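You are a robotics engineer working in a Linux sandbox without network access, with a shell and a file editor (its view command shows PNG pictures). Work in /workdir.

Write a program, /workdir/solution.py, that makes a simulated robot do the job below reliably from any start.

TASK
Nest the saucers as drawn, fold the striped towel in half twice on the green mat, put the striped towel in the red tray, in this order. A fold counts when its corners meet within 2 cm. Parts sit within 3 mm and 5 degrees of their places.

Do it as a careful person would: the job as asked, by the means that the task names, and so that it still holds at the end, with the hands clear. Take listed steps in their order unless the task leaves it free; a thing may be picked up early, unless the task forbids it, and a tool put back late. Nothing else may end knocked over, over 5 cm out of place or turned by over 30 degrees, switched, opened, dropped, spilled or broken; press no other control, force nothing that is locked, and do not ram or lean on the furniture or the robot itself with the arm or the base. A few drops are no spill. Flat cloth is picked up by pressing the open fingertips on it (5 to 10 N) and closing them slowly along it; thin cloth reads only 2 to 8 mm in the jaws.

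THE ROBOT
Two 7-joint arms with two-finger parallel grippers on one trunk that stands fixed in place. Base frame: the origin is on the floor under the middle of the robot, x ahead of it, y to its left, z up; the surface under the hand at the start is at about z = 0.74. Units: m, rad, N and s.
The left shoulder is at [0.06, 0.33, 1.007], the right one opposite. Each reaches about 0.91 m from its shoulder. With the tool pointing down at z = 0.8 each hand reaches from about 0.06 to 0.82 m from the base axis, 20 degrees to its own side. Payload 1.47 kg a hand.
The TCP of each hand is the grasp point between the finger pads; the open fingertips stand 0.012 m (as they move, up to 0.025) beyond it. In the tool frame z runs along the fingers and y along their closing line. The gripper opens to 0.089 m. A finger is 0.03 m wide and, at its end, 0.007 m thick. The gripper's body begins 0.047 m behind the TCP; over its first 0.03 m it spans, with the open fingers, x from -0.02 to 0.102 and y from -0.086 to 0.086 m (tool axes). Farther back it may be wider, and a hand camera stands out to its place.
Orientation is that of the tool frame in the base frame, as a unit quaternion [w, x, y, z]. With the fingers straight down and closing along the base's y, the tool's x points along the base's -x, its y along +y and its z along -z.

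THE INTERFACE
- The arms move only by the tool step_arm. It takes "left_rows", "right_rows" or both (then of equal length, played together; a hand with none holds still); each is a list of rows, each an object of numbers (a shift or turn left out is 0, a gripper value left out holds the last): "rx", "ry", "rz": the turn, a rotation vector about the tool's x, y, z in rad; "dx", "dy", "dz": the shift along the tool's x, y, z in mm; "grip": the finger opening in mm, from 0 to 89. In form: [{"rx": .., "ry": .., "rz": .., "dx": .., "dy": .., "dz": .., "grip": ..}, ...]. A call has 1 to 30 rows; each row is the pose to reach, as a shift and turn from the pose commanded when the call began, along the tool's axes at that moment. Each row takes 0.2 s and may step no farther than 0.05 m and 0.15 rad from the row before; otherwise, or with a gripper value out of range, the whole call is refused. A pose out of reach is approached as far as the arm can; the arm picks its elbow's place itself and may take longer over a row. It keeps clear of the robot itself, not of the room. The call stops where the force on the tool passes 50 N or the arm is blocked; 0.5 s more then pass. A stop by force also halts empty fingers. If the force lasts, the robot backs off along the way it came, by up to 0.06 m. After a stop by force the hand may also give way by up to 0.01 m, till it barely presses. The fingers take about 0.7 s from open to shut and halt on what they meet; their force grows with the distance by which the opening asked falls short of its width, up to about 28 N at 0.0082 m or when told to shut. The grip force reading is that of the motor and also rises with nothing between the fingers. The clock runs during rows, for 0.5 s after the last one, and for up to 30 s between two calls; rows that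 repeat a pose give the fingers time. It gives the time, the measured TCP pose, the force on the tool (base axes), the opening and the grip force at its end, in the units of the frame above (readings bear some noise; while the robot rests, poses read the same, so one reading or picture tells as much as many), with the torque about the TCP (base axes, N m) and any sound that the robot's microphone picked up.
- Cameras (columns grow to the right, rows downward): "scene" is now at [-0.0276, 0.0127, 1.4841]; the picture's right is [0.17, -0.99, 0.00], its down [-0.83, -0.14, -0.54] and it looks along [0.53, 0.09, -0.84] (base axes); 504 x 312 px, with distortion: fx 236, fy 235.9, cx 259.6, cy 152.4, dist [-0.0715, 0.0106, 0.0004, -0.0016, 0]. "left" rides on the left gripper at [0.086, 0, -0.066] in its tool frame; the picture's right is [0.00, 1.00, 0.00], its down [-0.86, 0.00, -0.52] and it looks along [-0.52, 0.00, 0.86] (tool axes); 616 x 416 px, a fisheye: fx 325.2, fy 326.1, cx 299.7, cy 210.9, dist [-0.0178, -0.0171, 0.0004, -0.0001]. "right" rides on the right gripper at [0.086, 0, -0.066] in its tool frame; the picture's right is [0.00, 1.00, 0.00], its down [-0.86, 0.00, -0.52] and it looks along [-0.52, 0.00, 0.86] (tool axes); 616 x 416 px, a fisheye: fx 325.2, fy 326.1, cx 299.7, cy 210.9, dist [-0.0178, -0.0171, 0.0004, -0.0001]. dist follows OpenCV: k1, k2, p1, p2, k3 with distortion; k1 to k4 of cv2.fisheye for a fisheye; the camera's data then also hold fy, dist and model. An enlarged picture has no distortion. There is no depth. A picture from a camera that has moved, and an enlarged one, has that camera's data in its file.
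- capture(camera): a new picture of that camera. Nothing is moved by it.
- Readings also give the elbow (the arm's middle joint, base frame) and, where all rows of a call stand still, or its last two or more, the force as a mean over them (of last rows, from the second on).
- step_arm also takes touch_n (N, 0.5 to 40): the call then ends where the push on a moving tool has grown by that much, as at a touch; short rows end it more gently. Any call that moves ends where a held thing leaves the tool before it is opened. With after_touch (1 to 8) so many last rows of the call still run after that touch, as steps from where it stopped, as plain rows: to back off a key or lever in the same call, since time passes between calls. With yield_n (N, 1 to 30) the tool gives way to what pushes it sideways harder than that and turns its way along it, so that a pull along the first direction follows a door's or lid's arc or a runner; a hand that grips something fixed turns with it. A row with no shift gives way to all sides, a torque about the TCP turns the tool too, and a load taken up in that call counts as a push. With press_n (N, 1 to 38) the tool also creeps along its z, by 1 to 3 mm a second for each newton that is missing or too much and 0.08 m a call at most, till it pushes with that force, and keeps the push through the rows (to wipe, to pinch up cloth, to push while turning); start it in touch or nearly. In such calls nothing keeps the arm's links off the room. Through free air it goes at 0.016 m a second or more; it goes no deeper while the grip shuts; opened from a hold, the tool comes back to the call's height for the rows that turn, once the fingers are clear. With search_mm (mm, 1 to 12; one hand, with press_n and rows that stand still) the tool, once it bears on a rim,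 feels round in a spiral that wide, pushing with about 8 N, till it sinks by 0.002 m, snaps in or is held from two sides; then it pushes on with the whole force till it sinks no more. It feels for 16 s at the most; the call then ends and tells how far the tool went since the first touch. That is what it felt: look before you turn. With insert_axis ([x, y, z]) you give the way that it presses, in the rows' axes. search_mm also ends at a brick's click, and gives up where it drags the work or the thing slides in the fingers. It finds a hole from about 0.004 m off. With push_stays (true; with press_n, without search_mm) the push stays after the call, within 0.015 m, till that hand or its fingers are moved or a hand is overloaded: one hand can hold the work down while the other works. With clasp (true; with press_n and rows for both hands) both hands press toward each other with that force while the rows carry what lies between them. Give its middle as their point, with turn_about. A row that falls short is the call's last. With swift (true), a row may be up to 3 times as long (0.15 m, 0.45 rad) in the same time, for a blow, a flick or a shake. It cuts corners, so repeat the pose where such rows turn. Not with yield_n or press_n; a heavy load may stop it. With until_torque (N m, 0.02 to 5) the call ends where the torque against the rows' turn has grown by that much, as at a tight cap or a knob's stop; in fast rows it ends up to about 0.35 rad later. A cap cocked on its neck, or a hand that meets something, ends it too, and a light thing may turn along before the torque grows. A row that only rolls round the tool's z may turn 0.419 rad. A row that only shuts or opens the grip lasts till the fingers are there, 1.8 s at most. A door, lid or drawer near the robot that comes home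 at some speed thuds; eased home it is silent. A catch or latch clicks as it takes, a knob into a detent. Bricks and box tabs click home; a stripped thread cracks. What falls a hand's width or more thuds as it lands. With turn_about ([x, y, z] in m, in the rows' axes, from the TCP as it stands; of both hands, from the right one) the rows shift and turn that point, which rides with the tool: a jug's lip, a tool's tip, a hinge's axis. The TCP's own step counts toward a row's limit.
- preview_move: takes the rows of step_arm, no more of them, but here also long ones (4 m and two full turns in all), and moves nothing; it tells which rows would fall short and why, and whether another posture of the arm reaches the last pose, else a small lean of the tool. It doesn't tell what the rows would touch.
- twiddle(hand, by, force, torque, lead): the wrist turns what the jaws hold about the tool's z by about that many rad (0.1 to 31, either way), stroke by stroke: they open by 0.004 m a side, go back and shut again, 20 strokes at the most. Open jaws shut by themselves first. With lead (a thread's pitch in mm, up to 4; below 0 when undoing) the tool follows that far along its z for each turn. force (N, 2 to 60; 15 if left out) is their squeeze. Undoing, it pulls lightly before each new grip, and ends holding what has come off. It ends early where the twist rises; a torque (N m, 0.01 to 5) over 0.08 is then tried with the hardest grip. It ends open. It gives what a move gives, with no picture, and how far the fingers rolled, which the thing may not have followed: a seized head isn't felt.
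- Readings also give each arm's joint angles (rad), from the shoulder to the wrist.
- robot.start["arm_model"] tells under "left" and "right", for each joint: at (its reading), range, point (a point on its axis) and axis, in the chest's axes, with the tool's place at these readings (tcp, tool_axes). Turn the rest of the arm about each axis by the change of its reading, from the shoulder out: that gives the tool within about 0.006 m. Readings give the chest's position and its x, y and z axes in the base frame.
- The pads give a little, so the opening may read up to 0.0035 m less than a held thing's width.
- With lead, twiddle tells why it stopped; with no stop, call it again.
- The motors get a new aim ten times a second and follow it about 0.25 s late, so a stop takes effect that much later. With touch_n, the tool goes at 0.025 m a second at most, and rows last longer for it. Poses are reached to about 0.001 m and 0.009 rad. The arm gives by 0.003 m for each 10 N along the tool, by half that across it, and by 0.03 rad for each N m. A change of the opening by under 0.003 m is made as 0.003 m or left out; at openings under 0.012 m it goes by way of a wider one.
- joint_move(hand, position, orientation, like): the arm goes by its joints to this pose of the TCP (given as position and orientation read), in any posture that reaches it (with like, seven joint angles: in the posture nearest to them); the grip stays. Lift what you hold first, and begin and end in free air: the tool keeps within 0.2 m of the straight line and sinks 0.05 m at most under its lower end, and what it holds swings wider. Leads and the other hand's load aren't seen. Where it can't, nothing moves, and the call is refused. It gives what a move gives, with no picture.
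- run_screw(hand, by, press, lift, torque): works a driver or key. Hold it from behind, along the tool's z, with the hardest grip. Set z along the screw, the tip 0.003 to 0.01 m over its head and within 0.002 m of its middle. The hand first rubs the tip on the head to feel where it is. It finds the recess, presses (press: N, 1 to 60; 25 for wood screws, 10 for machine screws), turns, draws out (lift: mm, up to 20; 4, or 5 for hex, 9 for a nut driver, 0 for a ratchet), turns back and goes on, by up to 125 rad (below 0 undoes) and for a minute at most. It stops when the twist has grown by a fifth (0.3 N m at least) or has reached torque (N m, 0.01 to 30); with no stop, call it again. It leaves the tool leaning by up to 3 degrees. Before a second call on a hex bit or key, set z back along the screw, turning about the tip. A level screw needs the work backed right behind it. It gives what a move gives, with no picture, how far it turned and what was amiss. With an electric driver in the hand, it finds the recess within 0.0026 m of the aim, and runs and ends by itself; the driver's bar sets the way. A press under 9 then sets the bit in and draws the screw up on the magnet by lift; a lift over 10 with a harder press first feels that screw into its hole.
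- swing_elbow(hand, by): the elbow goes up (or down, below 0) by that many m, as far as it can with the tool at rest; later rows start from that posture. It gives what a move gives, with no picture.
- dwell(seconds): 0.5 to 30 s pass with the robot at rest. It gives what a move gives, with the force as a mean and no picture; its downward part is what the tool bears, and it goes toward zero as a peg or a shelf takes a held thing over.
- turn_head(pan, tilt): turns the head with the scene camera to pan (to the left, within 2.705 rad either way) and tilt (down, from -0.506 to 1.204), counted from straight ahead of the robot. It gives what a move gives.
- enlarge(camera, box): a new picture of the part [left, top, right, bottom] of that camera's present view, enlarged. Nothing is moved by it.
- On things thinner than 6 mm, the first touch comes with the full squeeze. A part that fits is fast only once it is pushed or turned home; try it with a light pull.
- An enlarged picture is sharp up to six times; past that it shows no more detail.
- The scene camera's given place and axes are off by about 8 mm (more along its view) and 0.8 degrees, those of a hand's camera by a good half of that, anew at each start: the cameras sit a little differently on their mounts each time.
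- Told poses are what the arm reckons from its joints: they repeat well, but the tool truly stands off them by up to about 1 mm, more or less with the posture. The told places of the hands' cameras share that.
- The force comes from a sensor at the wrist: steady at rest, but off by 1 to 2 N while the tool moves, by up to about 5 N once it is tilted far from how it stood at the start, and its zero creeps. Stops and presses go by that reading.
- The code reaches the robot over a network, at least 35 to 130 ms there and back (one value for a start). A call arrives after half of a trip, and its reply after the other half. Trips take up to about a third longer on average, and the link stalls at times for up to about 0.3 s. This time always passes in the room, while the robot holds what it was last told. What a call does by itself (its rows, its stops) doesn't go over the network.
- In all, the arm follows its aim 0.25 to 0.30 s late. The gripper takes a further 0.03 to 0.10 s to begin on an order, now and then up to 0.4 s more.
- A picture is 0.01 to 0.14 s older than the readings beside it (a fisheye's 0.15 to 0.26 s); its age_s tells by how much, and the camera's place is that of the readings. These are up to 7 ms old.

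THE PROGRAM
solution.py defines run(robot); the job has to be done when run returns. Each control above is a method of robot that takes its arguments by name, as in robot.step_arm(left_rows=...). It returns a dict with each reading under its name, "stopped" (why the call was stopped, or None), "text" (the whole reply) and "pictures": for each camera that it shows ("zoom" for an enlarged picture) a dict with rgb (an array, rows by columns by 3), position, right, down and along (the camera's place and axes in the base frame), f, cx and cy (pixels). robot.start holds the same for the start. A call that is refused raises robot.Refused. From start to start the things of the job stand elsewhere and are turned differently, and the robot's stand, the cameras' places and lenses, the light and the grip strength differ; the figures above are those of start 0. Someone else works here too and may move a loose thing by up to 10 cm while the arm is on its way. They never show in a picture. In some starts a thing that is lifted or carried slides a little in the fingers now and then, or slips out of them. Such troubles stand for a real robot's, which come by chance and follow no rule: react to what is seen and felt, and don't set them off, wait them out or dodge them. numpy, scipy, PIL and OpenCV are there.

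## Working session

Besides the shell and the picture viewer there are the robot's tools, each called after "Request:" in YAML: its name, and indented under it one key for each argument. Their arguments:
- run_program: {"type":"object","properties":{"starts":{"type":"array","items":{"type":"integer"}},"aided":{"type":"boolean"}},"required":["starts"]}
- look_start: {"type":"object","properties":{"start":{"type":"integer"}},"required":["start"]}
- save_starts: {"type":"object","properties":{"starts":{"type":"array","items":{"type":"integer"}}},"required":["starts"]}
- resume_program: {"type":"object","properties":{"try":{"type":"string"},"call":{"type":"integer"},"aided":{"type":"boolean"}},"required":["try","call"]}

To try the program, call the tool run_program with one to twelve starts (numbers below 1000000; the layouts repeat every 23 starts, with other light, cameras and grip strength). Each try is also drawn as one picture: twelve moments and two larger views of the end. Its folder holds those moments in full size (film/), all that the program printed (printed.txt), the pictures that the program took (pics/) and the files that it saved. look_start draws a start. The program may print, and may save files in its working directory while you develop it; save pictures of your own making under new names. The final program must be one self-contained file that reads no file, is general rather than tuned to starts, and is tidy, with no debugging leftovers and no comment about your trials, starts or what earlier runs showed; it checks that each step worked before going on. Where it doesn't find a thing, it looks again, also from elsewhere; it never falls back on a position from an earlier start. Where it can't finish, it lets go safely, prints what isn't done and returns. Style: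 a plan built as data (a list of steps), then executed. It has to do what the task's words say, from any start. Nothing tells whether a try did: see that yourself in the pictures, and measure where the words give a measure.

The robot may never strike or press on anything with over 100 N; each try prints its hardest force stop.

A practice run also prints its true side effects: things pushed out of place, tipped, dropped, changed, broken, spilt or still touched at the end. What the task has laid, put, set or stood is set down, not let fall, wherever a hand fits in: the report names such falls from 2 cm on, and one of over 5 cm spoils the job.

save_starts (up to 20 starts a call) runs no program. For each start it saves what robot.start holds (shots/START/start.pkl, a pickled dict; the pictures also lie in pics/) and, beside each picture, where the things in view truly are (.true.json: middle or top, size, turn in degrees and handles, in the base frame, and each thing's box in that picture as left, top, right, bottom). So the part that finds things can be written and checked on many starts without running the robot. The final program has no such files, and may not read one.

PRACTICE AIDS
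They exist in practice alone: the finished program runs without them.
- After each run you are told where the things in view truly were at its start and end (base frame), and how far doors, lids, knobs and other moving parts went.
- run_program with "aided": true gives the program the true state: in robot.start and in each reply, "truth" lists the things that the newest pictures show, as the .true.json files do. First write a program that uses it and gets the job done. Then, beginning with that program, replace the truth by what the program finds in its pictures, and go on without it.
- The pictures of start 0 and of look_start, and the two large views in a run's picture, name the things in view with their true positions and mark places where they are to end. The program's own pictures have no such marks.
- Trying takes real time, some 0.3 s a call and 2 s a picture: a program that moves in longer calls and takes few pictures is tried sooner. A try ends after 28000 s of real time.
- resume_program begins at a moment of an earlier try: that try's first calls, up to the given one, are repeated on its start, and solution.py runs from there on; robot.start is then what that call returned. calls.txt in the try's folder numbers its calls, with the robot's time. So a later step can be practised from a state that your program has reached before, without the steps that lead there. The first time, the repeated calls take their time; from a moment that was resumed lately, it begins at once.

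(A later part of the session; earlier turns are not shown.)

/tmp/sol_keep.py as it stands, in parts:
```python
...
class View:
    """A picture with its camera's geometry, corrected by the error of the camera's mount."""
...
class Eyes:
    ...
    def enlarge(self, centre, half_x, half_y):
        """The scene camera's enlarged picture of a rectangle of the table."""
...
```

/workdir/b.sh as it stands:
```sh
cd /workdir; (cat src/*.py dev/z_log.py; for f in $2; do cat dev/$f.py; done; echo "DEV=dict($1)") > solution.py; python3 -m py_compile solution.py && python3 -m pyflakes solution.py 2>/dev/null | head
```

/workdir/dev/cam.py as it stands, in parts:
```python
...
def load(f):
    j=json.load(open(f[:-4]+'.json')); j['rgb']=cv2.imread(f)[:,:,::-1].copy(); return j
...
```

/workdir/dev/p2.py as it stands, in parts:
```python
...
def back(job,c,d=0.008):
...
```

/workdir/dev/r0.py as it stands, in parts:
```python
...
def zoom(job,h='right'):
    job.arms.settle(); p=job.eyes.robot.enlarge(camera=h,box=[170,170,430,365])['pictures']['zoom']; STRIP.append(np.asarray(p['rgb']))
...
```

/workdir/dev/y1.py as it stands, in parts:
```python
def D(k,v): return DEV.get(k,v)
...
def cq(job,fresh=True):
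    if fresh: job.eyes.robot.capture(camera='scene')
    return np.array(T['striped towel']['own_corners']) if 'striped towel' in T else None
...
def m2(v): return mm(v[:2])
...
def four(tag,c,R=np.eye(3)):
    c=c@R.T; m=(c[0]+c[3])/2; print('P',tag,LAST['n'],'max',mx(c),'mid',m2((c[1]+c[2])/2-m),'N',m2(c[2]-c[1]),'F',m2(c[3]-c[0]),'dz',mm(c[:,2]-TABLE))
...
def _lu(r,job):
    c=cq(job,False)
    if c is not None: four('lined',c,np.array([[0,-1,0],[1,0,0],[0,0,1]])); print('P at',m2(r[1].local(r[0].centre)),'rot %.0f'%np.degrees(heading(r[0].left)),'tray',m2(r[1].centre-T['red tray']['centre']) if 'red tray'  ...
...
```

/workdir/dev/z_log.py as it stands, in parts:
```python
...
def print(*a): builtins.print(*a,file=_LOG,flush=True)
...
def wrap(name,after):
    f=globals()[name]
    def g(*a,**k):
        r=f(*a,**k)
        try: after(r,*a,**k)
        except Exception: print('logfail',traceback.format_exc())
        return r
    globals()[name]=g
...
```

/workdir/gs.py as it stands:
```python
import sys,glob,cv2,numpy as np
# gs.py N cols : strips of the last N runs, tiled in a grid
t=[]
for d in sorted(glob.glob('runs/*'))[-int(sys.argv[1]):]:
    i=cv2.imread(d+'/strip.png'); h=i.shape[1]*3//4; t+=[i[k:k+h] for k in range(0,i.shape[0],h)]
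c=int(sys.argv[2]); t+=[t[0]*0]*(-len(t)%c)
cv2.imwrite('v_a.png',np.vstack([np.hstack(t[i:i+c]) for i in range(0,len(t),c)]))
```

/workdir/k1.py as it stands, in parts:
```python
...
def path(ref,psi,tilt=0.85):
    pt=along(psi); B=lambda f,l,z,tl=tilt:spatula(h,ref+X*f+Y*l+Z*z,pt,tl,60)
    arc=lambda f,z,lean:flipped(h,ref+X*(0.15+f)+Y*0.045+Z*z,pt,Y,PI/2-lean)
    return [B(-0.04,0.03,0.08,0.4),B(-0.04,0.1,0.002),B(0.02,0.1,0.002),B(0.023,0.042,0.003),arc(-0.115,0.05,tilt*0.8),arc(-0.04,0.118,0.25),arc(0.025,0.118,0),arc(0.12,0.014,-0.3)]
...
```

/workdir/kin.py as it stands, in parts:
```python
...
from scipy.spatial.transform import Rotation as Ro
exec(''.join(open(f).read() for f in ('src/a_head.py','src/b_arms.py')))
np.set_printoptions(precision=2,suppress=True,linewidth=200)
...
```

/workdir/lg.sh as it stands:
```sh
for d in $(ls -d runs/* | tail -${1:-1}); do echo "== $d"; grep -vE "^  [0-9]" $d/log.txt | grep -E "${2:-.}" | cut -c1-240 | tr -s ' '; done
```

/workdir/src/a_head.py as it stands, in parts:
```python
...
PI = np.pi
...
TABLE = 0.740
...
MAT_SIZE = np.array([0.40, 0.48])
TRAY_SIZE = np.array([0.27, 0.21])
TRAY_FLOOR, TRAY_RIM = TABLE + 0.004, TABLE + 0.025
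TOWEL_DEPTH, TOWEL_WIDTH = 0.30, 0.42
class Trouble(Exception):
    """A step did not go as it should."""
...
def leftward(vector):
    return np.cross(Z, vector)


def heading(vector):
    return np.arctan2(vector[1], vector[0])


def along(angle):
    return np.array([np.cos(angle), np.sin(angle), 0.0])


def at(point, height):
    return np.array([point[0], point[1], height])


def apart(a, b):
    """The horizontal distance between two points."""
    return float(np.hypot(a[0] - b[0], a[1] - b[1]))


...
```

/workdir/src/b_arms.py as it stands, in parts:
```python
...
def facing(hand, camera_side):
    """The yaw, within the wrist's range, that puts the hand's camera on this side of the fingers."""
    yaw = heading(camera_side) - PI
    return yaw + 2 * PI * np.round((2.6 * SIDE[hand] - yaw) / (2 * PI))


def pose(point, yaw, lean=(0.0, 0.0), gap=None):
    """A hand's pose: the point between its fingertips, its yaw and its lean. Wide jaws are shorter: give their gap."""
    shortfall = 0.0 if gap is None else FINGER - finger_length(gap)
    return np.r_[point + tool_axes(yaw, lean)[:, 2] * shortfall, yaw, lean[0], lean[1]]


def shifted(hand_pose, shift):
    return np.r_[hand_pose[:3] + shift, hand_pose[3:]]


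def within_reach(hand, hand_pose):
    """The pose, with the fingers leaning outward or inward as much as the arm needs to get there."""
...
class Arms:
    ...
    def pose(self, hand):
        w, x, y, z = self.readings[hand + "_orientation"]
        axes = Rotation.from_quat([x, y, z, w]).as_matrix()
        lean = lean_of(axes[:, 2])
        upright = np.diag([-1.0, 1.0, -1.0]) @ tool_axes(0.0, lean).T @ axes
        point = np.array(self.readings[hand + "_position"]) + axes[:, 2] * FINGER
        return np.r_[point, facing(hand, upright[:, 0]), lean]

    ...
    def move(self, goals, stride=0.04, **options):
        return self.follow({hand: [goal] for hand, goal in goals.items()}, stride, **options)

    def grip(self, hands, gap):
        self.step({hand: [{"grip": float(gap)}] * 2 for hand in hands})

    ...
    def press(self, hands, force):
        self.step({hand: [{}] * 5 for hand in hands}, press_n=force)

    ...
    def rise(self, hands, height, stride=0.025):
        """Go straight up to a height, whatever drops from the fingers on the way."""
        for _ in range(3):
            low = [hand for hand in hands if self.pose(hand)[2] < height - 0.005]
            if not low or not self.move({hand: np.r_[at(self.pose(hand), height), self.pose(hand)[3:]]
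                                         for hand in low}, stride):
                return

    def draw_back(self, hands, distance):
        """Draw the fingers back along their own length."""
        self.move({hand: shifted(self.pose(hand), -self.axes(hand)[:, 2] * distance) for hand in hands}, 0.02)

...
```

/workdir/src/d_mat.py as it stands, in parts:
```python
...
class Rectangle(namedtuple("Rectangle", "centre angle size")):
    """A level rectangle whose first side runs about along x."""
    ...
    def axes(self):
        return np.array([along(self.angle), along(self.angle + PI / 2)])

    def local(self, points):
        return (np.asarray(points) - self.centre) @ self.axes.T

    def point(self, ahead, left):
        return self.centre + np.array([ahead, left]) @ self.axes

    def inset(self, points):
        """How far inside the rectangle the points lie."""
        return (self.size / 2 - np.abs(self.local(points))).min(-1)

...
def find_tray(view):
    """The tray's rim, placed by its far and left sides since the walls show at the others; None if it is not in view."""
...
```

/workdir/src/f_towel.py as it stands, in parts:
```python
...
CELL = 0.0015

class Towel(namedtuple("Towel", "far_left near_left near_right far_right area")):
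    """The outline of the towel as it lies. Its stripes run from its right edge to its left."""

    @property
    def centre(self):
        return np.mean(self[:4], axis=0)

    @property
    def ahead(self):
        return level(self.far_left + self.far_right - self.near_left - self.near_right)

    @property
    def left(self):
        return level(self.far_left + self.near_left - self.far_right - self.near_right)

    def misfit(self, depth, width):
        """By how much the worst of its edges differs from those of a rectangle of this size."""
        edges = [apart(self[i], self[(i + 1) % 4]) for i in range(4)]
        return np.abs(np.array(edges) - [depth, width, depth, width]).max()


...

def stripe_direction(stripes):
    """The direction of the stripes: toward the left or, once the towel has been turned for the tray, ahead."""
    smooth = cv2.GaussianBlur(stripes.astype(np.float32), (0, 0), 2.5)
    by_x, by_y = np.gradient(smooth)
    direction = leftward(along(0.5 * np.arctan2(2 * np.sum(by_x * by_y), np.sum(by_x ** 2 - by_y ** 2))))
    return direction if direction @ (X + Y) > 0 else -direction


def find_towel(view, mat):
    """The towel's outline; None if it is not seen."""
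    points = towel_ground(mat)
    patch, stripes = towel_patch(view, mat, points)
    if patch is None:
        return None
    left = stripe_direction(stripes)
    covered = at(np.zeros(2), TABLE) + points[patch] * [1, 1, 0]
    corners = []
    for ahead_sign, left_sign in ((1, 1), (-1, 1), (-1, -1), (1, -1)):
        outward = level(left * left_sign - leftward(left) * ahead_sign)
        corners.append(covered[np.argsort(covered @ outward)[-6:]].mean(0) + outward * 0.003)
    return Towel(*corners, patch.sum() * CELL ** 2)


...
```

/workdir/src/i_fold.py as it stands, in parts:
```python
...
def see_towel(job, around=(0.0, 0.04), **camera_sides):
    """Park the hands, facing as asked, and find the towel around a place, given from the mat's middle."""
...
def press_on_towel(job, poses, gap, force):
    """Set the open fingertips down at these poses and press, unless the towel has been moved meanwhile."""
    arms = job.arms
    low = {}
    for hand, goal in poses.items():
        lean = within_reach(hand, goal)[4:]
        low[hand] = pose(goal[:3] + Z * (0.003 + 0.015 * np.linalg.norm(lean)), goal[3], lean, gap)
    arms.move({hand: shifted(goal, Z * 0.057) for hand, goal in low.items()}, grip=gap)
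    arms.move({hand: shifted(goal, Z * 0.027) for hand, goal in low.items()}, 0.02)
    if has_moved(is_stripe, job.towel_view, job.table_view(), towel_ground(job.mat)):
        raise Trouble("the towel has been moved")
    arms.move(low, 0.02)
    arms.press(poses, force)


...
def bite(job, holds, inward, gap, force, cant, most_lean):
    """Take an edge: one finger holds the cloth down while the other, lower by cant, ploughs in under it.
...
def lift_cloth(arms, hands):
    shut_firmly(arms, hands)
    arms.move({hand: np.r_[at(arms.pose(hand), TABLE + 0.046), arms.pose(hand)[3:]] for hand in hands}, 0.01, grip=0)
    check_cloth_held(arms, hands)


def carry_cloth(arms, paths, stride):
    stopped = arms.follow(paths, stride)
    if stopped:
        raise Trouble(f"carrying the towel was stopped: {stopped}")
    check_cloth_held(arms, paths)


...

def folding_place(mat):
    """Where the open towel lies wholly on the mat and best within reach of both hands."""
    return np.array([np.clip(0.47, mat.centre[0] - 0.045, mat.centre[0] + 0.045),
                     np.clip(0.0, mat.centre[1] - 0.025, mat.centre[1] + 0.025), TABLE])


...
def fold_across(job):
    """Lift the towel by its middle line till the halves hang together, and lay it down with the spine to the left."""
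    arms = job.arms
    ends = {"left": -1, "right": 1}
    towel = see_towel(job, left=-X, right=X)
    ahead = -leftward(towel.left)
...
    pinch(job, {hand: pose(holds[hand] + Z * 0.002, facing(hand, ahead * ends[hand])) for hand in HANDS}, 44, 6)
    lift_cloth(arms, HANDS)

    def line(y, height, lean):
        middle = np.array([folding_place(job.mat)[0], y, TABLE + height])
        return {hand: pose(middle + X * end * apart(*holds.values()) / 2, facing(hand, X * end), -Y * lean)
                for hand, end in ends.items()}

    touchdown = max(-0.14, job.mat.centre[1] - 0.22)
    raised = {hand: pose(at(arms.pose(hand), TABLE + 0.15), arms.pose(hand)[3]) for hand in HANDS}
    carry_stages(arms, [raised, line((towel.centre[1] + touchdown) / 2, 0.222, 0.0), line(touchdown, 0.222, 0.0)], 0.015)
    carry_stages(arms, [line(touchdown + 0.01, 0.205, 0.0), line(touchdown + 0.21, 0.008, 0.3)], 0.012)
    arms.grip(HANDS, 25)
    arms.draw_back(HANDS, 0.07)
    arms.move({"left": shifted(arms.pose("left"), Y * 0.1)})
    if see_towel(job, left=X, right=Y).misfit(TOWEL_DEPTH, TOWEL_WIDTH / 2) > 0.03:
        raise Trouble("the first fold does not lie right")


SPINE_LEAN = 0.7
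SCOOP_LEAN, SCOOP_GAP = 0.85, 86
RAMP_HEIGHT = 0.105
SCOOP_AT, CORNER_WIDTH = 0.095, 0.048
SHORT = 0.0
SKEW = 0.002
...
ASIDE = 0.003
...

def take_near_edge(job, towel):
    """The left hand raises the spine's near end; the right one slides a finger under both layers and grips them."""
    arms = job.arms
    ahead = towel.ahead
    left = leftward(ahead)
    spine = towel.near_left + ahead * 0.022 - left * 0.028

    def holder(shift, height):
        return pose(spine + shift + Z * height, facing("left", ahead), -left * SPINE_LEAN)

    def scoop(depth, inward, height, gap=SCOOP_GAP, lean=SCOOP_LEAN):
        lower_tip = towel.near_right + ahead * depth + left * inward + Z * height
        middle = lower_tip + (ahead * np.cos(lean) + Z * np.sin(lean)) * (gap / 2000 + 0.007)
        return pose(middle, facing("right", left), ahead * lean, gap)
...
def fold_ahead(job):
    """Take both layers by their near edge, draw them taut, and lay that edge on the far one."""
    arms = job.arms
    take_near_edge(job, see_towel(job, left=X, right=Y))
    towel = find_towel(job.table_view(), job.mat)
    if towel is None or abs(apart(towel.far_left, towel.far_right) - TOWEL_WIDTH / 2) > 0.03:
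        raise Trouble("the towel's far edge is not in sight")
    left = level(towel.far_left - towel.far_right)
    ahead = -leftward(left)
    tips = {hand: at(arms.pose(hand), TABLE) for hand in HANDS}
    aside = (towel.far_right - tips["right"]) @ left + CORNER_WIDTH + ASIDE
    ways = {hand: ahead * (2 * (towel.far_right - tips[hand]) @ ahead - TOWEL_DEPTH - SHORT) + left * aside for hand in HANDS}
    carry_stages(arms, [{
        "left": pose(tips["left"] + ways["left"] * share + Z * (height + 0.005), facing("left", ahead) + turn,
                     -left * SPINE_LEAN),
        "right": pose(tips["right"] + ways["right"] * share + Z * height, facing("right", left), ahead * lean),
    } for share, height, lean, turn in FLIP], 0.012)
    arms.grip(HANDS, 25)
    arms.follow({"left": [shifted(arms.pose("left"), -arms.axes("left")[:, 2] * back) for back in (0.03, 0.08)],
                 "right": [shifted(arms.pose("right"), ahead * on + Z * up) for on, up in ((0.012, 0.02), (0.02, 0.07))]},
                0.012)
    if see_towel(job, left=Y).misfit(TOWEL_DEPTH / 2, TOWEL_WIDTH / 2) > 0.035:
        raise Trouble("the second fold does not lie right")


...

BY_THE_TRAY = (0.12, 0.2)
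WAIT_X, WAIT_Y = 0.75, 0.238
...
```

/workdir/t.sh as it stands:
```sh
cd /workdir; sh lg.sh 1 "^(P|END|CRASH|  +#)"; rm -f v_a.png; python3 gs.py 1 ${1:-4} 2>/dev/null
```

```bash
cd /workdir; sh t.sh 5
```

```text
== runs/186_start6
P pick 202.6 203.7
P lined 26 max 21 mid [2,-2] N [20,1] F [-4,0] dz [1,6,1,2]
P at [-8,-245] rot -2 tray [-2,-1]
P bitten 9.2 max 21 rel Bf: Tf [-1,4,1] Tn [-3,-9,0] Bn [-4,11,5] Bf [-107,-310] z 1
P lifted 3.6 max 20 rel Bf: Tf [-1,8,2] Tn [-3,-2,2] Bn [-3,18,5] Bf [-108,-310] z 1
P at (-0.15, 0.06) 3.6 max 21 rel Bf: Tf [-1,9,2] Tn [-3,1,3] Bn [-2,20,5] Bf [-112,-250] z 1
P at (-0.08, 0.06) 3.6 max 22 rel Bf: Tf [-1,10,2] Tn [-2,3,3] Bn [1,21,5] Bf [-116,-180] z 1
P at (-0.02, 0.05) 3.6 max 29 rel Bf: Tf [0,6,17] Tn [-3,0,17] Bn [2,17,24] Bf [-120,-126] z 8
P at (0.02, 0.04) 3.6 max 24 rel Bf: Tf [0,12,1] Tn [-2,5,3] Bn [4,23,5] Bf [-121,-88] z 5
P at (0.06, 0.04) 3.6 max 24 rel Bf: Tf [-1,12,1] Tn [-3,5,3] Bn [3,23,5] Bf [-120,-49] z 5
P at (0.06, 0.016, 0.6) 3.6 max 24 rel Bf: Tf [0,11,1] Tn [-2,5,3] Bn [3,23,5] Bf [-121,-49] z 5
P at (0.02, 0.016, 0.6) 3.6 max 19 rel Bf: Tf [-1,11,2] Tn [-2,-1,1] Bn [2,17,5] Bf [-116,-83] z 5
P at (0.008, 0.016, 0.6) 3.6 max 19 rel Bf: Tf [-1,11,2] Tn [-2,-1,1] Bn [2,17,5] Bf [-116,-93] z 5
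P free 21.6 max 18 rel Bf: Tf [-1,11,2] Tn [-1,-1,1] Bn [2,16,5] Bf [-116,-94] z 5
```

View /workdir/v_a.png

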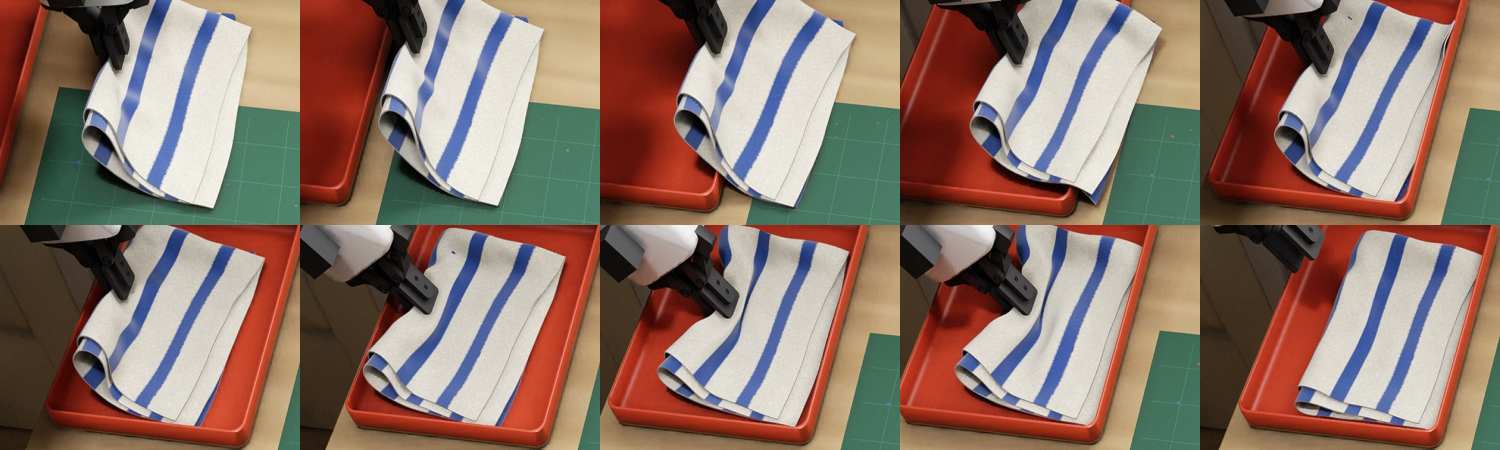

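```bash
cd /workdir; grep -n "\.area" src/*.py; python3 - <<'E'
p='src/f_towel.py'; s=open(p).read()
s=s.replace('"far_left near_left near_right far_right area"','"far_left near_left near_right far_right grain"')
s=s.replace('Its stripes run from its right edge to its left."""','Its stripes run along its grain, from its right edge to its left."""')
a=s.index("def stripe_direction"); b=s.index("def find_towel")
s=s[:a]+'''def stripe_direction(stripes, where=True):
    """The direction of the stripes: toward the left or, once the towel has been turned for the tray, ahead."""
    by_x, by_y = (slope * where for slope in np.gradient(cv2.GaussianBlur(stripes.astype(np.float32), (0, 0), 2.5)))
    direction = leftward(along(0.5 * np.arctan2(2 * np.sum(by_x * by_y), np.sum(by_x ** 2 - by_y ** 2))))
    return direction if direction @ (X + Y) > 0 else -direction


'''+s[b:]
s=s.replace('''    return Towel(*corners, patch.sum() * CELL ** 2)''','''    flat_part = np.abs((points - np.mean(corners, axis=0)) @ left + 0.025) < 0.05
    return Towel(*corners, stripe_direction(stripes, flat_part))''')
open(p,'w').write(s)
E
cat src/*.py > /tmp/sol.py; cat > /tmp/t1.py <<'E'
import sys,glob,json,cv2,numpy as np
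sys.path.insert(0,'/tmp'); from sol import *
MAT={'6':(.425,.05),'8':(.525,0),'18':(.575,.1),'21':(.575,-.1),'13':(.425,-.1),'12':(.475,-.1),'100':(.525,0),'104':(.475,-.1),'110':(.575,.1)}
for d in sorted(glob.glob('runs/174_*')+glob.glob('runs/178_*')+glob.glob('runs/18[46]_*')):
    mat=Rectangle(np.r_[MAT[d.split('start')[1]],TABLE],0.0,MAT_SIZE); o=[]
    for f in sorted(glob.glob(d+'/pics/*zoom.png'))[-14:]:
        j=json.load(open(f[:-3]+'json')); j['rgb']=cv2.imread(f)[...,::-1]
        t=find_towel(View('scene',j,np.eye(3)),mat)
        if t is not None and t.misfit(.15,.21)<0.03: o.append('%s:%.0f/%.0f/%.0f'%(f[-12:-9],np.degrees(heading(t.left)),np.degrees(heading(t.ahead))+90,np.degrees(heading(t.grain))))
    print(d,' '.join(o))
E
python3 /tmp/t1.py
```

```text
runs/174_start12 107:90/92/89 108:90/92/89 112:90/92/89 121:3/-0/-0 142:0/-2/-2
runs/174_start13 130:91/92/89 131:91/92/89 144:3/-1/-1 145:3/-7/-2 165:-0/-1/-6 166:-0/-2/-6 169:-0/-3/-6
runs/174_start18 110:91/95/89 130:12/14/7 158:7/2/4 159:7/2/4 162:7/1/4
runs/174_start21 110:90/92/90 111:90/92/90 115:90/92/90 125:3/1/1 129:5/5/1
runs/174_start6 134:91/92/91 161:-0/-7/-10 181:0/-4/-5 183:-0/-5/-5 186:0/-5/-5
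runs/174_start8 112:88/91/88 132:13/17/8 160:-1/-5/-8 161:-1/-5/-8 164:-1/-5/-8
runs/178_start100 296:88/91/87 341:-2/-6/-4 342:-2/-6/-4
runs/178_start104 263:89/91/88 264:88/91/88 268:89/90/88 276:4/0/1 295:-0/-3/-5 296:-1/-4/-4
runs/178_start110 267:89/90/88 281:16/12/10 285:20/18/10 293:4/-0/-3 312:0/-4/-2 313:1/-4/-2
runs/184_start6 140:89/92/89 173:-1/-6/-3 174:-0/-5/-2
runs/186_start6 165:0/-6/-8 181:0/-14/-5 187:-8/-14/-5 190:-3/-13/-7 193:-3/-13/-6 196:-5/-9/-11 199:-1/-9/-10 202:0/-7/-10 206:-1/-5/-4
```

```bash
cd /workdir; python3 - <<'E'
p='src/f_towel.py'; s=open(p).read()
s=s.replace('"far_left near_left near_right far_right grain"','"far_left near_left near_right far_right"')
s=s.replace('Its stripes run along its grain, from its right edge to its left."""','Its stripes run from its right edge to its left."""')
s=s.replace("def stripe_direction(stripes, where=True):","def stripe_direction(stripes):").replace("    by_x, by_y = (slope * where for slope in np.gradient(cv2.GaussianBlur(stripes.astype(np.float32), (0, 0), 2.5)))\n","    by_x, by_y = np.gradient(cv2.GaussianBlur(stripes.astype(np.float32), (0, 0), 2.5))\n")
s=s.replace('''    flat_part = np.abs((points - np.mean(corners, axis=0)) @ left + 0.025) < 0.05
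    return Towel(*corners, stripe_direction(stripes, flat_part))''','''    return Towel(*corners)''')
s=s.replace("np.mean(self[:4], axis=0)","np.mean(self, axis=0)")
open(p,'w').write(s)
p='src/a_head.py'; s=open(p).read()
s=s.replace("TRAY_FLOOR, TRAY_RIM = TABLE + 0.004, TABLE + 0.025","TRAY_RIM = TABLE + 0.025"); open(p,'w').write(s)

p='src/i_fold.py'; s=open(p).read()
s=s.replace("    arms.move(low, 0.02)\n","    arms.move(low, 0.02, touch_n=15)\n")
s=s.replace('''    holds = {"left": (towel.near_left + towel.near_right) / 2 + ahead * 0.022 - towel.left * SKEW,
             "right": (towel.far_left + towel.far_right) / 2 - ahead * 0.022 - towel.left * SKEW}
''','''    holds = {"left": (towel.near_left + towel.near_right) / 2 + ahead * 0.022 - towel.left * SPINE_ROLL,
             "right": (towel.far_left + towel.far_right) / 2 - ahead * 0.022 - towel.left * SPINE_ROLL}
''')
s=s.replace('''    towel = see_towel(job, left=-X, right=X)
    ahead = -leftward(towel.left)
''','''    towel = see_towel(job, left=-X, right=X)
    check_shape(towel, TOWEL_DEPTH, TOWEL_WIDTH, "the towel does not lie open")
    ahead = -leftward(towel.left)
''')
s=s.replace('''    if see_towel(job, left=X, right=Y).misfit(TOWEL_DEPTH, TOWEL_WIDTH / 2) > 0.03:
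        raise Trouble("the first fold does not lie right")
''','''    check_shape(see_towel(job, left=X, right=Y), TOWEL_DEPTH, TOWEL_WIDTH / 2, "the first fold does not lie right")
''')
s=s.replace('''def folding_place(mat):''','''SPINE_ROLL = 0.002
SPINE_LEAN, RAMP_HEIGHT = 0.7, 0.105
SCOOP_LEAN, SCOOP_GAP, SCOOP_DEPTH = 0.85, 86, 0.02
SCOOP_WIDTH, CORNER_WIDTH = 0.095, 0.048

# The way of the near edge over to the far one: the share of the distance, the height, the right hand's lean and the
# left hand's turn.
FLIP = ((0.06, 0.05, 0.68, 0.5), (0.185, 0.088, 0.5, 0.85), (0.35, 0.11, 0.25, 1.2), (0.6, 0.11, 0.0, 1.7),
        (0.85, 0.073, -0.28, 2.15), (1.0, 0.014, -0.4, 2.4))


def check_shape(towel, depth, width, complaint):
    if towel.misfit(depth, width) > 0.033:
        raise Trouble(complaint)


def folding_place(mat):''')
a=s.index("SPINE_LEAN = 0.7\n"); b=s.index("def take_near_edge")
s=s[:a]+s[b:]
s=s.replace("SCOOP_AT","SCOOP_WIDTH").replace("CORNER_WIDTH + ASIDE","CORNER_WIDTH + 0.003").replace(" - TOWEL_DEPTH - SHORT)"," - TOWEL_DEPTH)")
s=s.replace('''grips them."""
    arms = job.arms
    ahead = towel.ahead''','''grips them.

    On its way toward the corner that finger drags the lower layer along, so it goes too far and comes back."""
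    arms = job.arms
    ahead = towel.ahead''')
s=s.replace('''    take_near_edge(job, see_towel(job, left=X, right=Y))
''','''    towel = see_towel(job, left=X, right=Y)
    check_shape(towel, TOWEL_DEPTH, TOWEL_WIDTH / 2, "the towel does not lie folded once")
    take_near_edge(job, towel)
''')
s=s.replace('''    if see_towel(job, left=Y).misfit(TOWEL_DEPTH / 2, TOWEL_WIDTH / 2) > 0.035:
        raise Trouble("the second fold does not lie right")
''','''    check_shape(see_towel(job, left=Y), TOWEL_DEPTH / 2, TOWEL_WIDTH / 2, "the second fold does not lie right")
''')
s=s[:s.index("BY_THE_TRAY = ")]+'''BY_THE_TRAY, IN_THE_TRAY = (0.12, 0.06), (0.2, 0.375)
FARTHEST_SLIDE = 0.75

# The way of the folded towel's spine across the tray: how far left of its middle, the height and the fingers' lean.
TOW = ((-0.14, 0.06, 0.2), (-0.06, 0.06, 0.2), (-0.02, 0.045, 0.2), (0.06, 0.04, 0.2), (0.06, 0.016, 0.6))
PUSH_BACK = ((0.006, 0.016, 0.6), (0.018, 0.016, 0.6))


def see_tray(job):
    """Find the tray; it may have been moved."""
    for half in (0.22, 0.35):
        tray = find_tray(job.eyes.enlarge(at(job.mat.point(*IN_THE_TRAY), TRAY_RIM), half, half))
        if tray is not None:
            return tray
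    raise Trouble("the red tray is not in sight")


def line_up(job):
    """Slide the folded towel, flat under the fingertips, till it lies beside the tray with its last fold toward it."""
    arms = job.arms
    for _ in range(3):
        towel, tray = see_towel(job, BY_THE_TRAY, left=Y), see_tray(job)
        place = at(tray.point(0.0, -0.238), TABLE)
        place[0] = min(place[0], FARTHEST_SLIDE)
        on_the_tray = tray.inset(towel).max() > 0.0
        if on_the_tray or (apart(towel.centre, place) < 0.03 and towel.left @ tray.axes[0] > np.cos(0.15)):
            return towel, tray
        press_on_towel(job, {"left": pose(towel.centre + Z * 0.006, facing("left", towel.left))}, 89, 9)
        arms.move({"left": pose(at(place, arms.pose("left")[2]), facing("left", tray.axes[0]))}, 0.02, press_n=9)
    raise Trouble("the towel does not lie ready beside the tray")


def stow(job):
    """Draw the folded towel by its last fold over the tray's side wall, and push it back to even it at that wall."""
    arms = job.arms
    towel, tray = line_up(job)
    forward = leftward(towel.left)
    place = (towel.near_left + towel.near_right) / 2 - forward * 0.03
    bite(job, {"left": (place, facing("left", towel.left))}, -forward, 46, 9, 0.007, 0.18)
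    lift_cloth(arms, ["left"])

    def over(left, height, lean):
        goal = pose(at(tray.point(0.0, left), TABLE + height), facing("left", tray.axes[0]), -tray.axes[1] * lean)
        return shifted(goal, Z * 0.02 * abs(within_reach("left", goal)[4] - goal[4]))

    carry_cloth(arms, {"left": [over(*stage) for stage in TOW if stage[0] > min(tray.local(place)[1], 0.05)]}, 0.02)
    for stage in PUSH_BACK:
        carry_cloth(arms, {"left": [over(*stage)]}, 0.01)
    arms.grip(["left"], 22)
    arms.draw_back(["left"], 0.08)
    towel, tray = see_towel(job, IN_THE_TRAY, left=-Y), see_tray(job)
    if tray.inset(towel).min() < -0.02:
        raise Trouble("the towel does not lie in the tray")


'''
open(p,'w').write(s)
E
awk 'length>120' src/*.py; cat > dev/w4.py <<'E'
def _sw(r,job,around=None,**k):
    if around==BY_THE_TRAY: print('P seen',m2(r.centre-job.mat.point(0.2,0.375)),'rot %.0f'%np.degrees(heading(r.left)))
wrap('see_towel',_sw)
E
sh b.sh "only='towel'" "y1 w4"
```

```text
    """The tray's rim, placed by its far and left sides since the walls show at the others; None if it is not in view."""
    carry_stages(arms, [raised, line((towel.centre[1] + touchdown) / 2, 0.222, 0.0), line(touchdown, 0.222, 0.0)], 0.015)
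                 "right": [shifted(arms.pose("right"), ahead * on + Z * up) for on, up in ((0.012, 0.02), (0.02, 0.07))]},
```

Request:
run_program:
  starts: [13]
  aided: true

```text
start 13: the program ran to its end; ended at 258 s after 140 calls; force stops 0; side effects: none; picture: runs/187_start13/film.png
truly, at the start (base frame, m): blue mixing saucer middle [0.266, -0.488, 0.755], turned 103.0 degrees; green mixing saucer middle [0.461, -0.361, 0.755], turned -27.0 degrees; yellow mixing saucer middle [0.363, -0.389, 0.755], turned -35.0 degrees; orange mixing saucer middle [0.503, -0.523, 0.755], turned -64.0 degrees; red mixing saucer middle [0.362, -0.537, 0.755], turned 153.0 degrees; saucer lid middle [0.233, -0.381, 0.759], turned 87.0 degrees; striped towel middle [0.342, 0.168, 0.742], its own corners [[0.518, 0.355, 0.773], [0.231, 0.402, 0.741], [0.17, -0.015, 0.727], [0.462, -0.058, 0.744]], 100% lying open; green mat top [0.425, -0.1, 0.74], turned -90.0 degrees; linen tray top [0.625, 0.275, 0.744], turned -90.0 degrees; saucer stand middle [0.555, -0.407, 0.753], turned -90.0 degrees; saucer board middle [0.425, -0.455, 0.743], turned -90.0 degrees; red tray middle [0.625, 0.275, 0.752], turned -90.0 degrees
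truly, at the end (base frame, m): blue mixing saucer middle [0.266, -0.488, 0.755], turned 103.0 degrees; green mixing saucer middle [0.461, -0.361, 0.755], turned -27.0 degrees; yellow mixing saucer middle [0.363, -0.389, 0.755], turned -35.0 degrees; orange mixing saucer middle [0.503, -0.523, 0.755], turned -64.0 degrees; red mixing saucer middle [0.362, -0.537, 0.755], turned 153.0 degrees; saucer lid middle [0.233, -0.381, 0.759], turned 87.0 degrees; striped towel middle [0.617, 0.251, 0.749], its own corners [[0.515, 0.179, 0.745], [0.519, 0.191, 0.75], [0.518, 0.174, 0.747], [0.516, 0.178, 0.747]], 26% lying open; green mat top [0.425, -0.1, 0.74], turned -90.0 degrees; linen tray top [0.625, 0.275, 0.744], turned -90.0 degrees; saucer board middle [0.425, -0.455, 0.743], turned -90.0 degrees; saucer stand middle [0.555, -0.407, 0.753], turned -90.0 degrees; red tray middle [0.625, 0.275, 0.752], turned -90.0 degrees
```

```bash
cd /workdir; sh lg.sh 1 "^(P|CRASH|  +#|fold|put|spread|Not|while|Done)"
```

```text
== runs/187_start13
P f1 74 N [-1,-7] F [-1,-1] at [322,-116]
P held 2.3 2.3 depth [21,26] w [47,51] F [-2,0] viserr [2,-3]
P f2 106 max 12 mid [0,-2] N [11,-3] F [-1,0] dz [1,6,4,2]
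P seen [-92,-303] rot 89
P seen [4,-237] rot 5
P lined 119 max 19 mid [-5,-3] N [19,-1] F [-1,-1] dz [1,6,4,2]
P at [5,-237] rot 5 tray [-2,-1]
P tray 4.0 139 max 17 mid [-4,3] N [17,-1] F [1,1] dz [5,10,7,7]
Done.
```

```bash
cd /workdir; cat > dev/y11.py <<'E'
def rz(a): return Rotation.from_euler('z',a).as_matrix()
def line_up(job):
    arms = job.arms
    towel, tray = see_towel(job, BY_THE_TRAY, left=Y), see_tray(job); four('start',cq(job))
    place = at(tray.point(0.0, -0.238), TABLE); o=D('o',0.02); s=D('s',0.0); F=D('F',9)
    press_on_towel(job, {"left": pose(towel.centre - leftward(towel.left)*o - towel.left*s + Z * 0.006, facing("left", towel.left))}, D('G',50), F); four('pressed',cq(job))
    arms.move({"left": pose(at(place-tray.axes[1]*o-tray.axes[0]*s, arms.pose("left")[2]), facing("left", tray.axes[0]))}, 0.02, press_n=F); four('slid',cq(job),rz(PI/2))
    if D('stop',0): raise Trouble('stop')
    towel, tray = see_towel(job, BY_THE_TRAY, left=Y), see_tray(job); _lu((towel,tray),job)
    return towel,tray
E
sed -i 's/^def resumed(robot):\n    t=/&/' dev/mt.py; sh b.sh "a=2,o=0.022,G=50,stop=1" "r0 mt y1 y11"; sed -n '31,35p' runs/184_start6/calls.txt; wc -l runs/184_start6/calls.txt; grep -n "enlarge" runs/184_start6/calls.txt | head -12
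```

```text
31 54.1 s step_arm
32 55.4 s joint_move
33 55.5 s enlarge
34 58.7 s step_arm
35 59.8 s step_arm
160 runs/184_start6/calls.txt
7:7 8.9 s enlarge
22:22 33.5 s enlarge
25:25 40.8 s enlarge
33:33 55.5 s enlarge
36:36 59.8 s enlarge
44:44 73.0 s enlarge
47:47 77.5 s enlarge
56:56 91.4 s enlarge
57:57 91.6 s enlarge
60:60 98.0 s enlarge
77:77 144.3 s enlarge
82:82 146.7 s enlarge
```

```bash
cd /workdir; sed -n '108,115p' runs/184_start6/calls.txt
```

```text
108 195.2 s step_arm
109 197.4 s step_arm
110 201.0 s step_arm
111 202.4 s joint_move
112 202.5 s enlarge
113 202.7 s enlarge
114 202.8 s enlarge
115 207.3 s step_arm
```

Request:
resume_program:
  try: "184_start6"
  call: 112
  aided: true

```text
start 6: the program ran to its end; ended at 218 s after 15 calls; force stops 0; side effects: brush towel is still touched; picture: runs/188_start6/film.png
truly, at the start (base frame, m): blue mixing saucer middle [0.29, -0.413, 0.753], turned 78.0 degrees; green mixing saucer middle [0.463, -0.311, 0.755], turned -106.0 degrees; yellow mixing saucer middle [0.37, -0.28, 0.755], turned -143.0 degrees; orange mixing saucer middle [0.528, -0.409, 0.754], turned 123.0 degrees; red mixing saucer middle [0.392, -0.403, 0.755], turned 78.0 degrees; saucer lid middle [0.248, -0.294, 0.76], turned 140.0 degrees; striped towel middle [0.306, 0.424, 0.728], its own corners [[0.482, 0.558, 0.664], [0.184, 0.556, 0.632], [0.178, 0.246, 0.684], [0.431, 0.212, 0.744]], 78% lying open; green mat top [0.425, 0.05, 0.74], turned -90.0 degrees; linen tray top [0.625, 0.425, 0.744], turned -90.0 degrees; saucer board middle [0.425, -0.305, 0.743], turned -90.0 degrees; saucer stand middle [0.555, -0.257, 0.753], turned -90.0 degrees; red tray middle [0.625, 0.425, 0.752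], turned -90.0 degrees
truly, at the end (base frame, m): blue mixing saucer middle [0.29, -0.413, 0.753], turned 78.0 degrees; green mixing saucer middle [0.463, -0.311, 0.755], turned -106.0 degrees; yellow mixing saucer middle [0.37, -0.28, 0.755], turned -143.0 degrees; orange mixing saucer middle [0.528, -0.409, 0.754], turned 123.0 degrees; red mixing saucer middle [0.392, -0.403, 0.755], turned 78.0 degrees; saucer lid middle [0.248, -0.294, 0.76], turned 140.0 degrees; striped towel middle [0.619, 0.192, 0.746], its own corners [[0.533, 0.103, 0.741], [0.548, 0.109, 0.747], [0.537, 0.095, 0.743], [0.533, 0.104, 0.743]], 27% lying open; green mat top [0.425, 0.05, 0.74], turned -90.0 degrees; linen tray top [0.625, 0.425, 0.744], turned -90.0 degrees; saucer leaflet middle [0.879, 0.215, 0.873], turned -90.0 degrees; red tray middle [0.625, 0.425, 0.752], turned -90.0 degrees; saucer board middle [0.425, -0.305, 0.743], turned -90.0 degrees; saucer stand middle [0.555, -0.257, 0.753], turned -90.0 degrees
```

```bash
cd /workdir; sh lg.sh 1 "^(P|CRASH|  +#)"
```

```text
== runs/188_start6
P pick 202.6 203.6
P start 5 max 13 mid [2,2] N [12,-2] F [-2,0] dz [1,6,3,3]
P pressed 11 max 13 mid [2,2] N [13,-2] F [-2,0] dz [1,6,3,3]
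P slid 13 max 18 mid [2,9] N [14,-11] F [-1,0] dz [1,7,3,3]
P stop
```

```bash
cd /workdir; cat > dev/y11.py <<'E'
def rz(a): return Rotation.from_euler('z',a).as_matrix()
def main(job):
    a=job.arms; t=see_towel(job,left=Y); c0=t.centre+X*D('o',0)-Y*D('s',0); yaw=facing('left',Y); G=D('G',89); F=D('F',9)
    a.move({'left':pose(c0+Z*0.03,yaw,gap=G)},grip=G); a.move({'left':pose(c0+Z*0.008,yaw,gap=G)},0.02); a.press(['left'],F); b0=cq(job)[0]-a.pose('left')[:3]
    def pr(tag): c=cq(job); R=rz(yaw-a.pose('left')[3]); four(tag+' lag%s'%m2(R@(c[0]-a.pose('left')[:3])-b0),c,R)
    pr('pressed')
    for dx,dy,dr,stride in D('seq',()):
        a.move({'left':pose(at(c0+X*dx+Y*dy,a.pose('left')[2]),yaw+dr)},stride,press_n=F); pr(' move %s'%((dx,dy,dr,stride),))
    a.rise(['left'],TABLE+0.04); pr(' up')
E
sh b.sh "a=2,o=0.008,seq=[(0.09,0.17,0,0.04),(0.09,0.17,-0.5,0.02),(0.09,0.17,-1.57,0.02),(0.09,0.17,-1.9,0.02),(0.09,0.17,-1.57,0.02)]" "r0 mt y1 y11"
```

```text
(no output)
```

Request:
resume_program:
  try: "184_start6"
  call: 112
  aided: true

```text
start 6: the program ran to its end; ended at 224 s after 23 calls; force stops 0; side effects: none; picture: runs/189_start6/film.png
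truly, at the start (base frame, m): blue mixing saucer middle [0.29, -0.413, 0.753], turned 78.0 degrees; green mixing saucer middle [0.463, -0.311, 0.755], turned -106.0 degrees; yellow mixing saucer middle [0.37, -0.28, 0.755], turned -143.0 degrees; orange mixing saucer middle [0.528, -0.409, 0.754], turned 123.0 degrees; red mixing saucer middle [0.392, -0.403, 0.755], turned 78.0 degrees; saucer lid middle [0.248, -0.294, 0.76], turned 140.0 degrees; striped towel middle [0.306, 0.424, 0.728], its own corners [[0.482, 0.558, 0.664], [0.184, 0.556, 0.632], [0.178, 0.246, 0.684], [0.431, 0.212, 0.744]], 78% lying open; green mat top [0.425, 0.05, 0.74], turned -90.0 degrees; linen tray top [0.625, 0.425, 0.744], turned -90.0 degrees; saucer board middle [0.425, -0.305, 0.743], turned -90.0 degrees; saucer stand middle [0.555, -0.257, 0.753], turned -90.0 degrees; red tray middle [0.625, 0.425, 0.752], turned -90.0 degrees
truly, at the end (base frame, m): blue mixing saucer middle [0.29, -0.413, 0.753], turned 78.0 degrees; green mixing saucer middle [0.463, -0.311, 0.755], turned -106.0 degrees; yellow mixing saucer middle [0.37, -0.28, 0.755], turned -143.0 degrees; orange mixing saucer middle [0.528, -0.409, 0.754], turned 123.0 degrees; red mixing saucer middle [0.392, -0.403, 0.755], turned 78.0 degrees; saucer lid middle [0.248, -0.294, 0.76], turned 140.0 degrees; striped towel middle [0.634, 0.16, 0.747], its own corners [[0.526, 0.104, 0.741], [0.531, 0.104, 0.746], [0.527, 0.096, 0.743], [0.526, 0.105, 0.743]], 26% lying open; green mat top [0.425, 0.05, 0.74], turned -90.0 degrees; linen tray top [0.625, 0.425, 0.744], turned -90.0 degrees; saucer leaflet middle [0.879, 0.215, 0.873], turned -90.0 degrees; red tray middle [0.625, 0.425, 0.752], turned -90.0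 degrees; saucer board middle [0.425, -0.305, 0.743], turned -90.0 degrees; saucer stand middle [0.555, -0.257, 0.753], turned -90.0 degrees
```

```bash
cd /workdir; sh lg.sh 1 "^(P|CRASH|  +#)"
```

```text
== runs/189_start6
P pick 202.6 203.6
P pressed lag[0,0] 8 max 13 mid [2,2] N [13,-2] F [-2,0] dz [1,6,3,3]
P move (0.09, 0.17, 0, 0.04) lag[-13,-11] 10 max 14 mid [8,6] N [1,-11] F [-1,1] dz [1,5,3,3]
P move (0.09, 0.17, -0.5, 0.02) lag[-2,-5] 12 max 11 mid [5,6] N [6,-8] F [-1,0] dz [1,6,3,3]
P move (0.09, 0.17, -1.57, 0.02) lag[10,6] 14 max 12 mid [4,7] N [8,-8] F [-2,1] dz [1,6,3,3]
P move (0.09, 0.17, -1.9, 0.02) lag[12,10] 16 max 12 mid [3,7] N [8,-8] F [-2,0] dz [1,6,3,3]
P move (0.09, 0.17, -1.57, 0.02) lag[-12,-7] 18 max 12 mid [6,6] N [6,-9] F [-1,0] dz [1,6,3,3]
P up lag[-11,-6] 21 max 9 mid [4,3] N [8,-4] F [-1,0] dz [1,6,3,3]
```

```bash
cd /workdir; python3 - <<'E'
p='src/i_fold.py'; s=open(p).read()
a=s.index("def line_up"); b=s.index("def stow")
s=s[:a]+'''def line_up(job):
    """Slide the folded towel, flat under the fingertips, till it lies beside the tray with its last fold toward it.

    The top layer runs a little ahead of the others, so the slide ends toward the open edge, where it falls short."""
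    arms = job.arms
    for _ in range(3):
        towel, tray = see_towel(job, BY_THE_TRAY, left=Y), see_tray(job)
        place = at(tray.point(0.0, -0.268), TABLE)
        place[0] = min(place[0], FARTHEST_SLIDE)
        on_the_tray = tray.inset(towel).max() > 0.0
        if on_the_tray or (apart(towel.centre, place) < 0.035 and towel.left @ tray.axes[0] > np.cos(0.15)):
            return towel, tray
        middle = towel.centre - leftward(towel.left) * 0.008
        press_on_towel(job, {"left": pose(middle + Z * 0.006, facing("left", towel.left))}, 89, 9)
        for nearer, stride in ((0.025, 0.02), (-0.015, 0.045)):
            goal = pose(at(place + tray.axes[1] * nearer, arms.pose("left")[2]), facing("left", tray.axes[0]))
            arms.move({"left": goal}, stride, press_n=9)
    raise Trouble("the towel does not lie ready beside the tray")


'''+s[b:]
open(p,'w').write(s)
E
sh b.sh "a=2" "r0 mt y1 w4"
```

```text
(no output)
```

Request:
resume_program:
  try: "184_start6"
  call: 112
  aided: true

```text
start 6: the program ran to its end; ended at 258 s after 38 calls; force stops 0; side effects: none; picture: runs/190_start6/film.png
truly, at the start (base frame, m): blue mixing saucer middle [0.29, -0.413, 0.753], turned 78.0 degrees; green mixing saucer middle [0.463, -0.311, 0.755], turned -106.0 degrees; yellow mixing saucer middle [0.37, -0.28, 0.755], turned -143.0 degrees; orange mixing saucer middle [0.528, -0.409, 0.754], turned 123.0 degrees; red mixing saucer middle [0.392, -0.403, 0.755], turned 78.0 degrees; saucer lid middle [0.248, -0.294, 0.76], turned 140.0 degrees; striped towel middle [0.306, 0.424, 0.728], its own corners [[0.482, 0.558, 0.664], [0.184, 0.556, 0.632], [0.178, 0.246, 0.684], [0.431, 0.212, 0.744]], 78% lying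 open; green mat top [0.425, 0.05, 0.74], turned -90.0 degrees; linen tray top [0.625, 0.425, 0.744], turned -90.0 degrees; saucer board middle [0.425, -0.305, 0.743], turned -90.0 degrees; saucer stand middle [0.555, -0.257, 0.753], turned -90.0 degrees; red tray middle [0.625, 0.425, 0.752], turned -90.0 degrees
truly, at the end (base frame, m): blue mixing saucer middle [0.29, -0.413, 0.753], turned 78.0 degrees; green mixing saucer middle [0.463, -0.311, 0.755], turned -106.0 degrees; yellow mixing saucer middle [0.37, -0.28, 0.755], turned -143.0 degrees; orange mixing saucer middle [0.528, -0.409, 0.754], turned 123.0 degrees; red mixing saucer middle [0.392, -0.403, 0.755], turned 78.0 degrees; saucer lid middle [0.248, -0.294, 0.76], turned 140.0 degrees; striped towel middle [0.613, 0.395, 0.749], its own corners [[0.509, 0.326, 0.745], [0.513, 0.338, 0.757], [0.515, 0.324, 0.747], [0.509, 0.326, 0.748]], 26% lying open; green mat top [0.425, 0.05, 0.74], turned -90.0 degrees; linen tray top [0.625, 0.425, 0.744], turned -90.0 degrees; saucer board middle [0.425, -0.305, 0.743], turned -90.0 degrees; red tray middle [0.625, 0.425, 0.752], turned -90.0 degrees; saucer stand middle [0.555, -0.257, 0.753], turned -90.0 degrees
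```

```bash
cd /workdir; sh lg.sh 1 "^(P|CRASH|  +#)"
```

```text
== runs/190_start6
P pick 202.6 203.6
P seen [-88,-452] rot 87
P seen [7,-256] rot 3
P lined 16 max 10 mid [5,2] N [10,-1] F [-1,-1] dz [1,6,3,3]
P at [9,-255] rot 3 tray [-2,-1]
P tray 10.4 36 max 17 mid [-5,5] N [14,2] F [0,0] dz [5,17,7,8]
```

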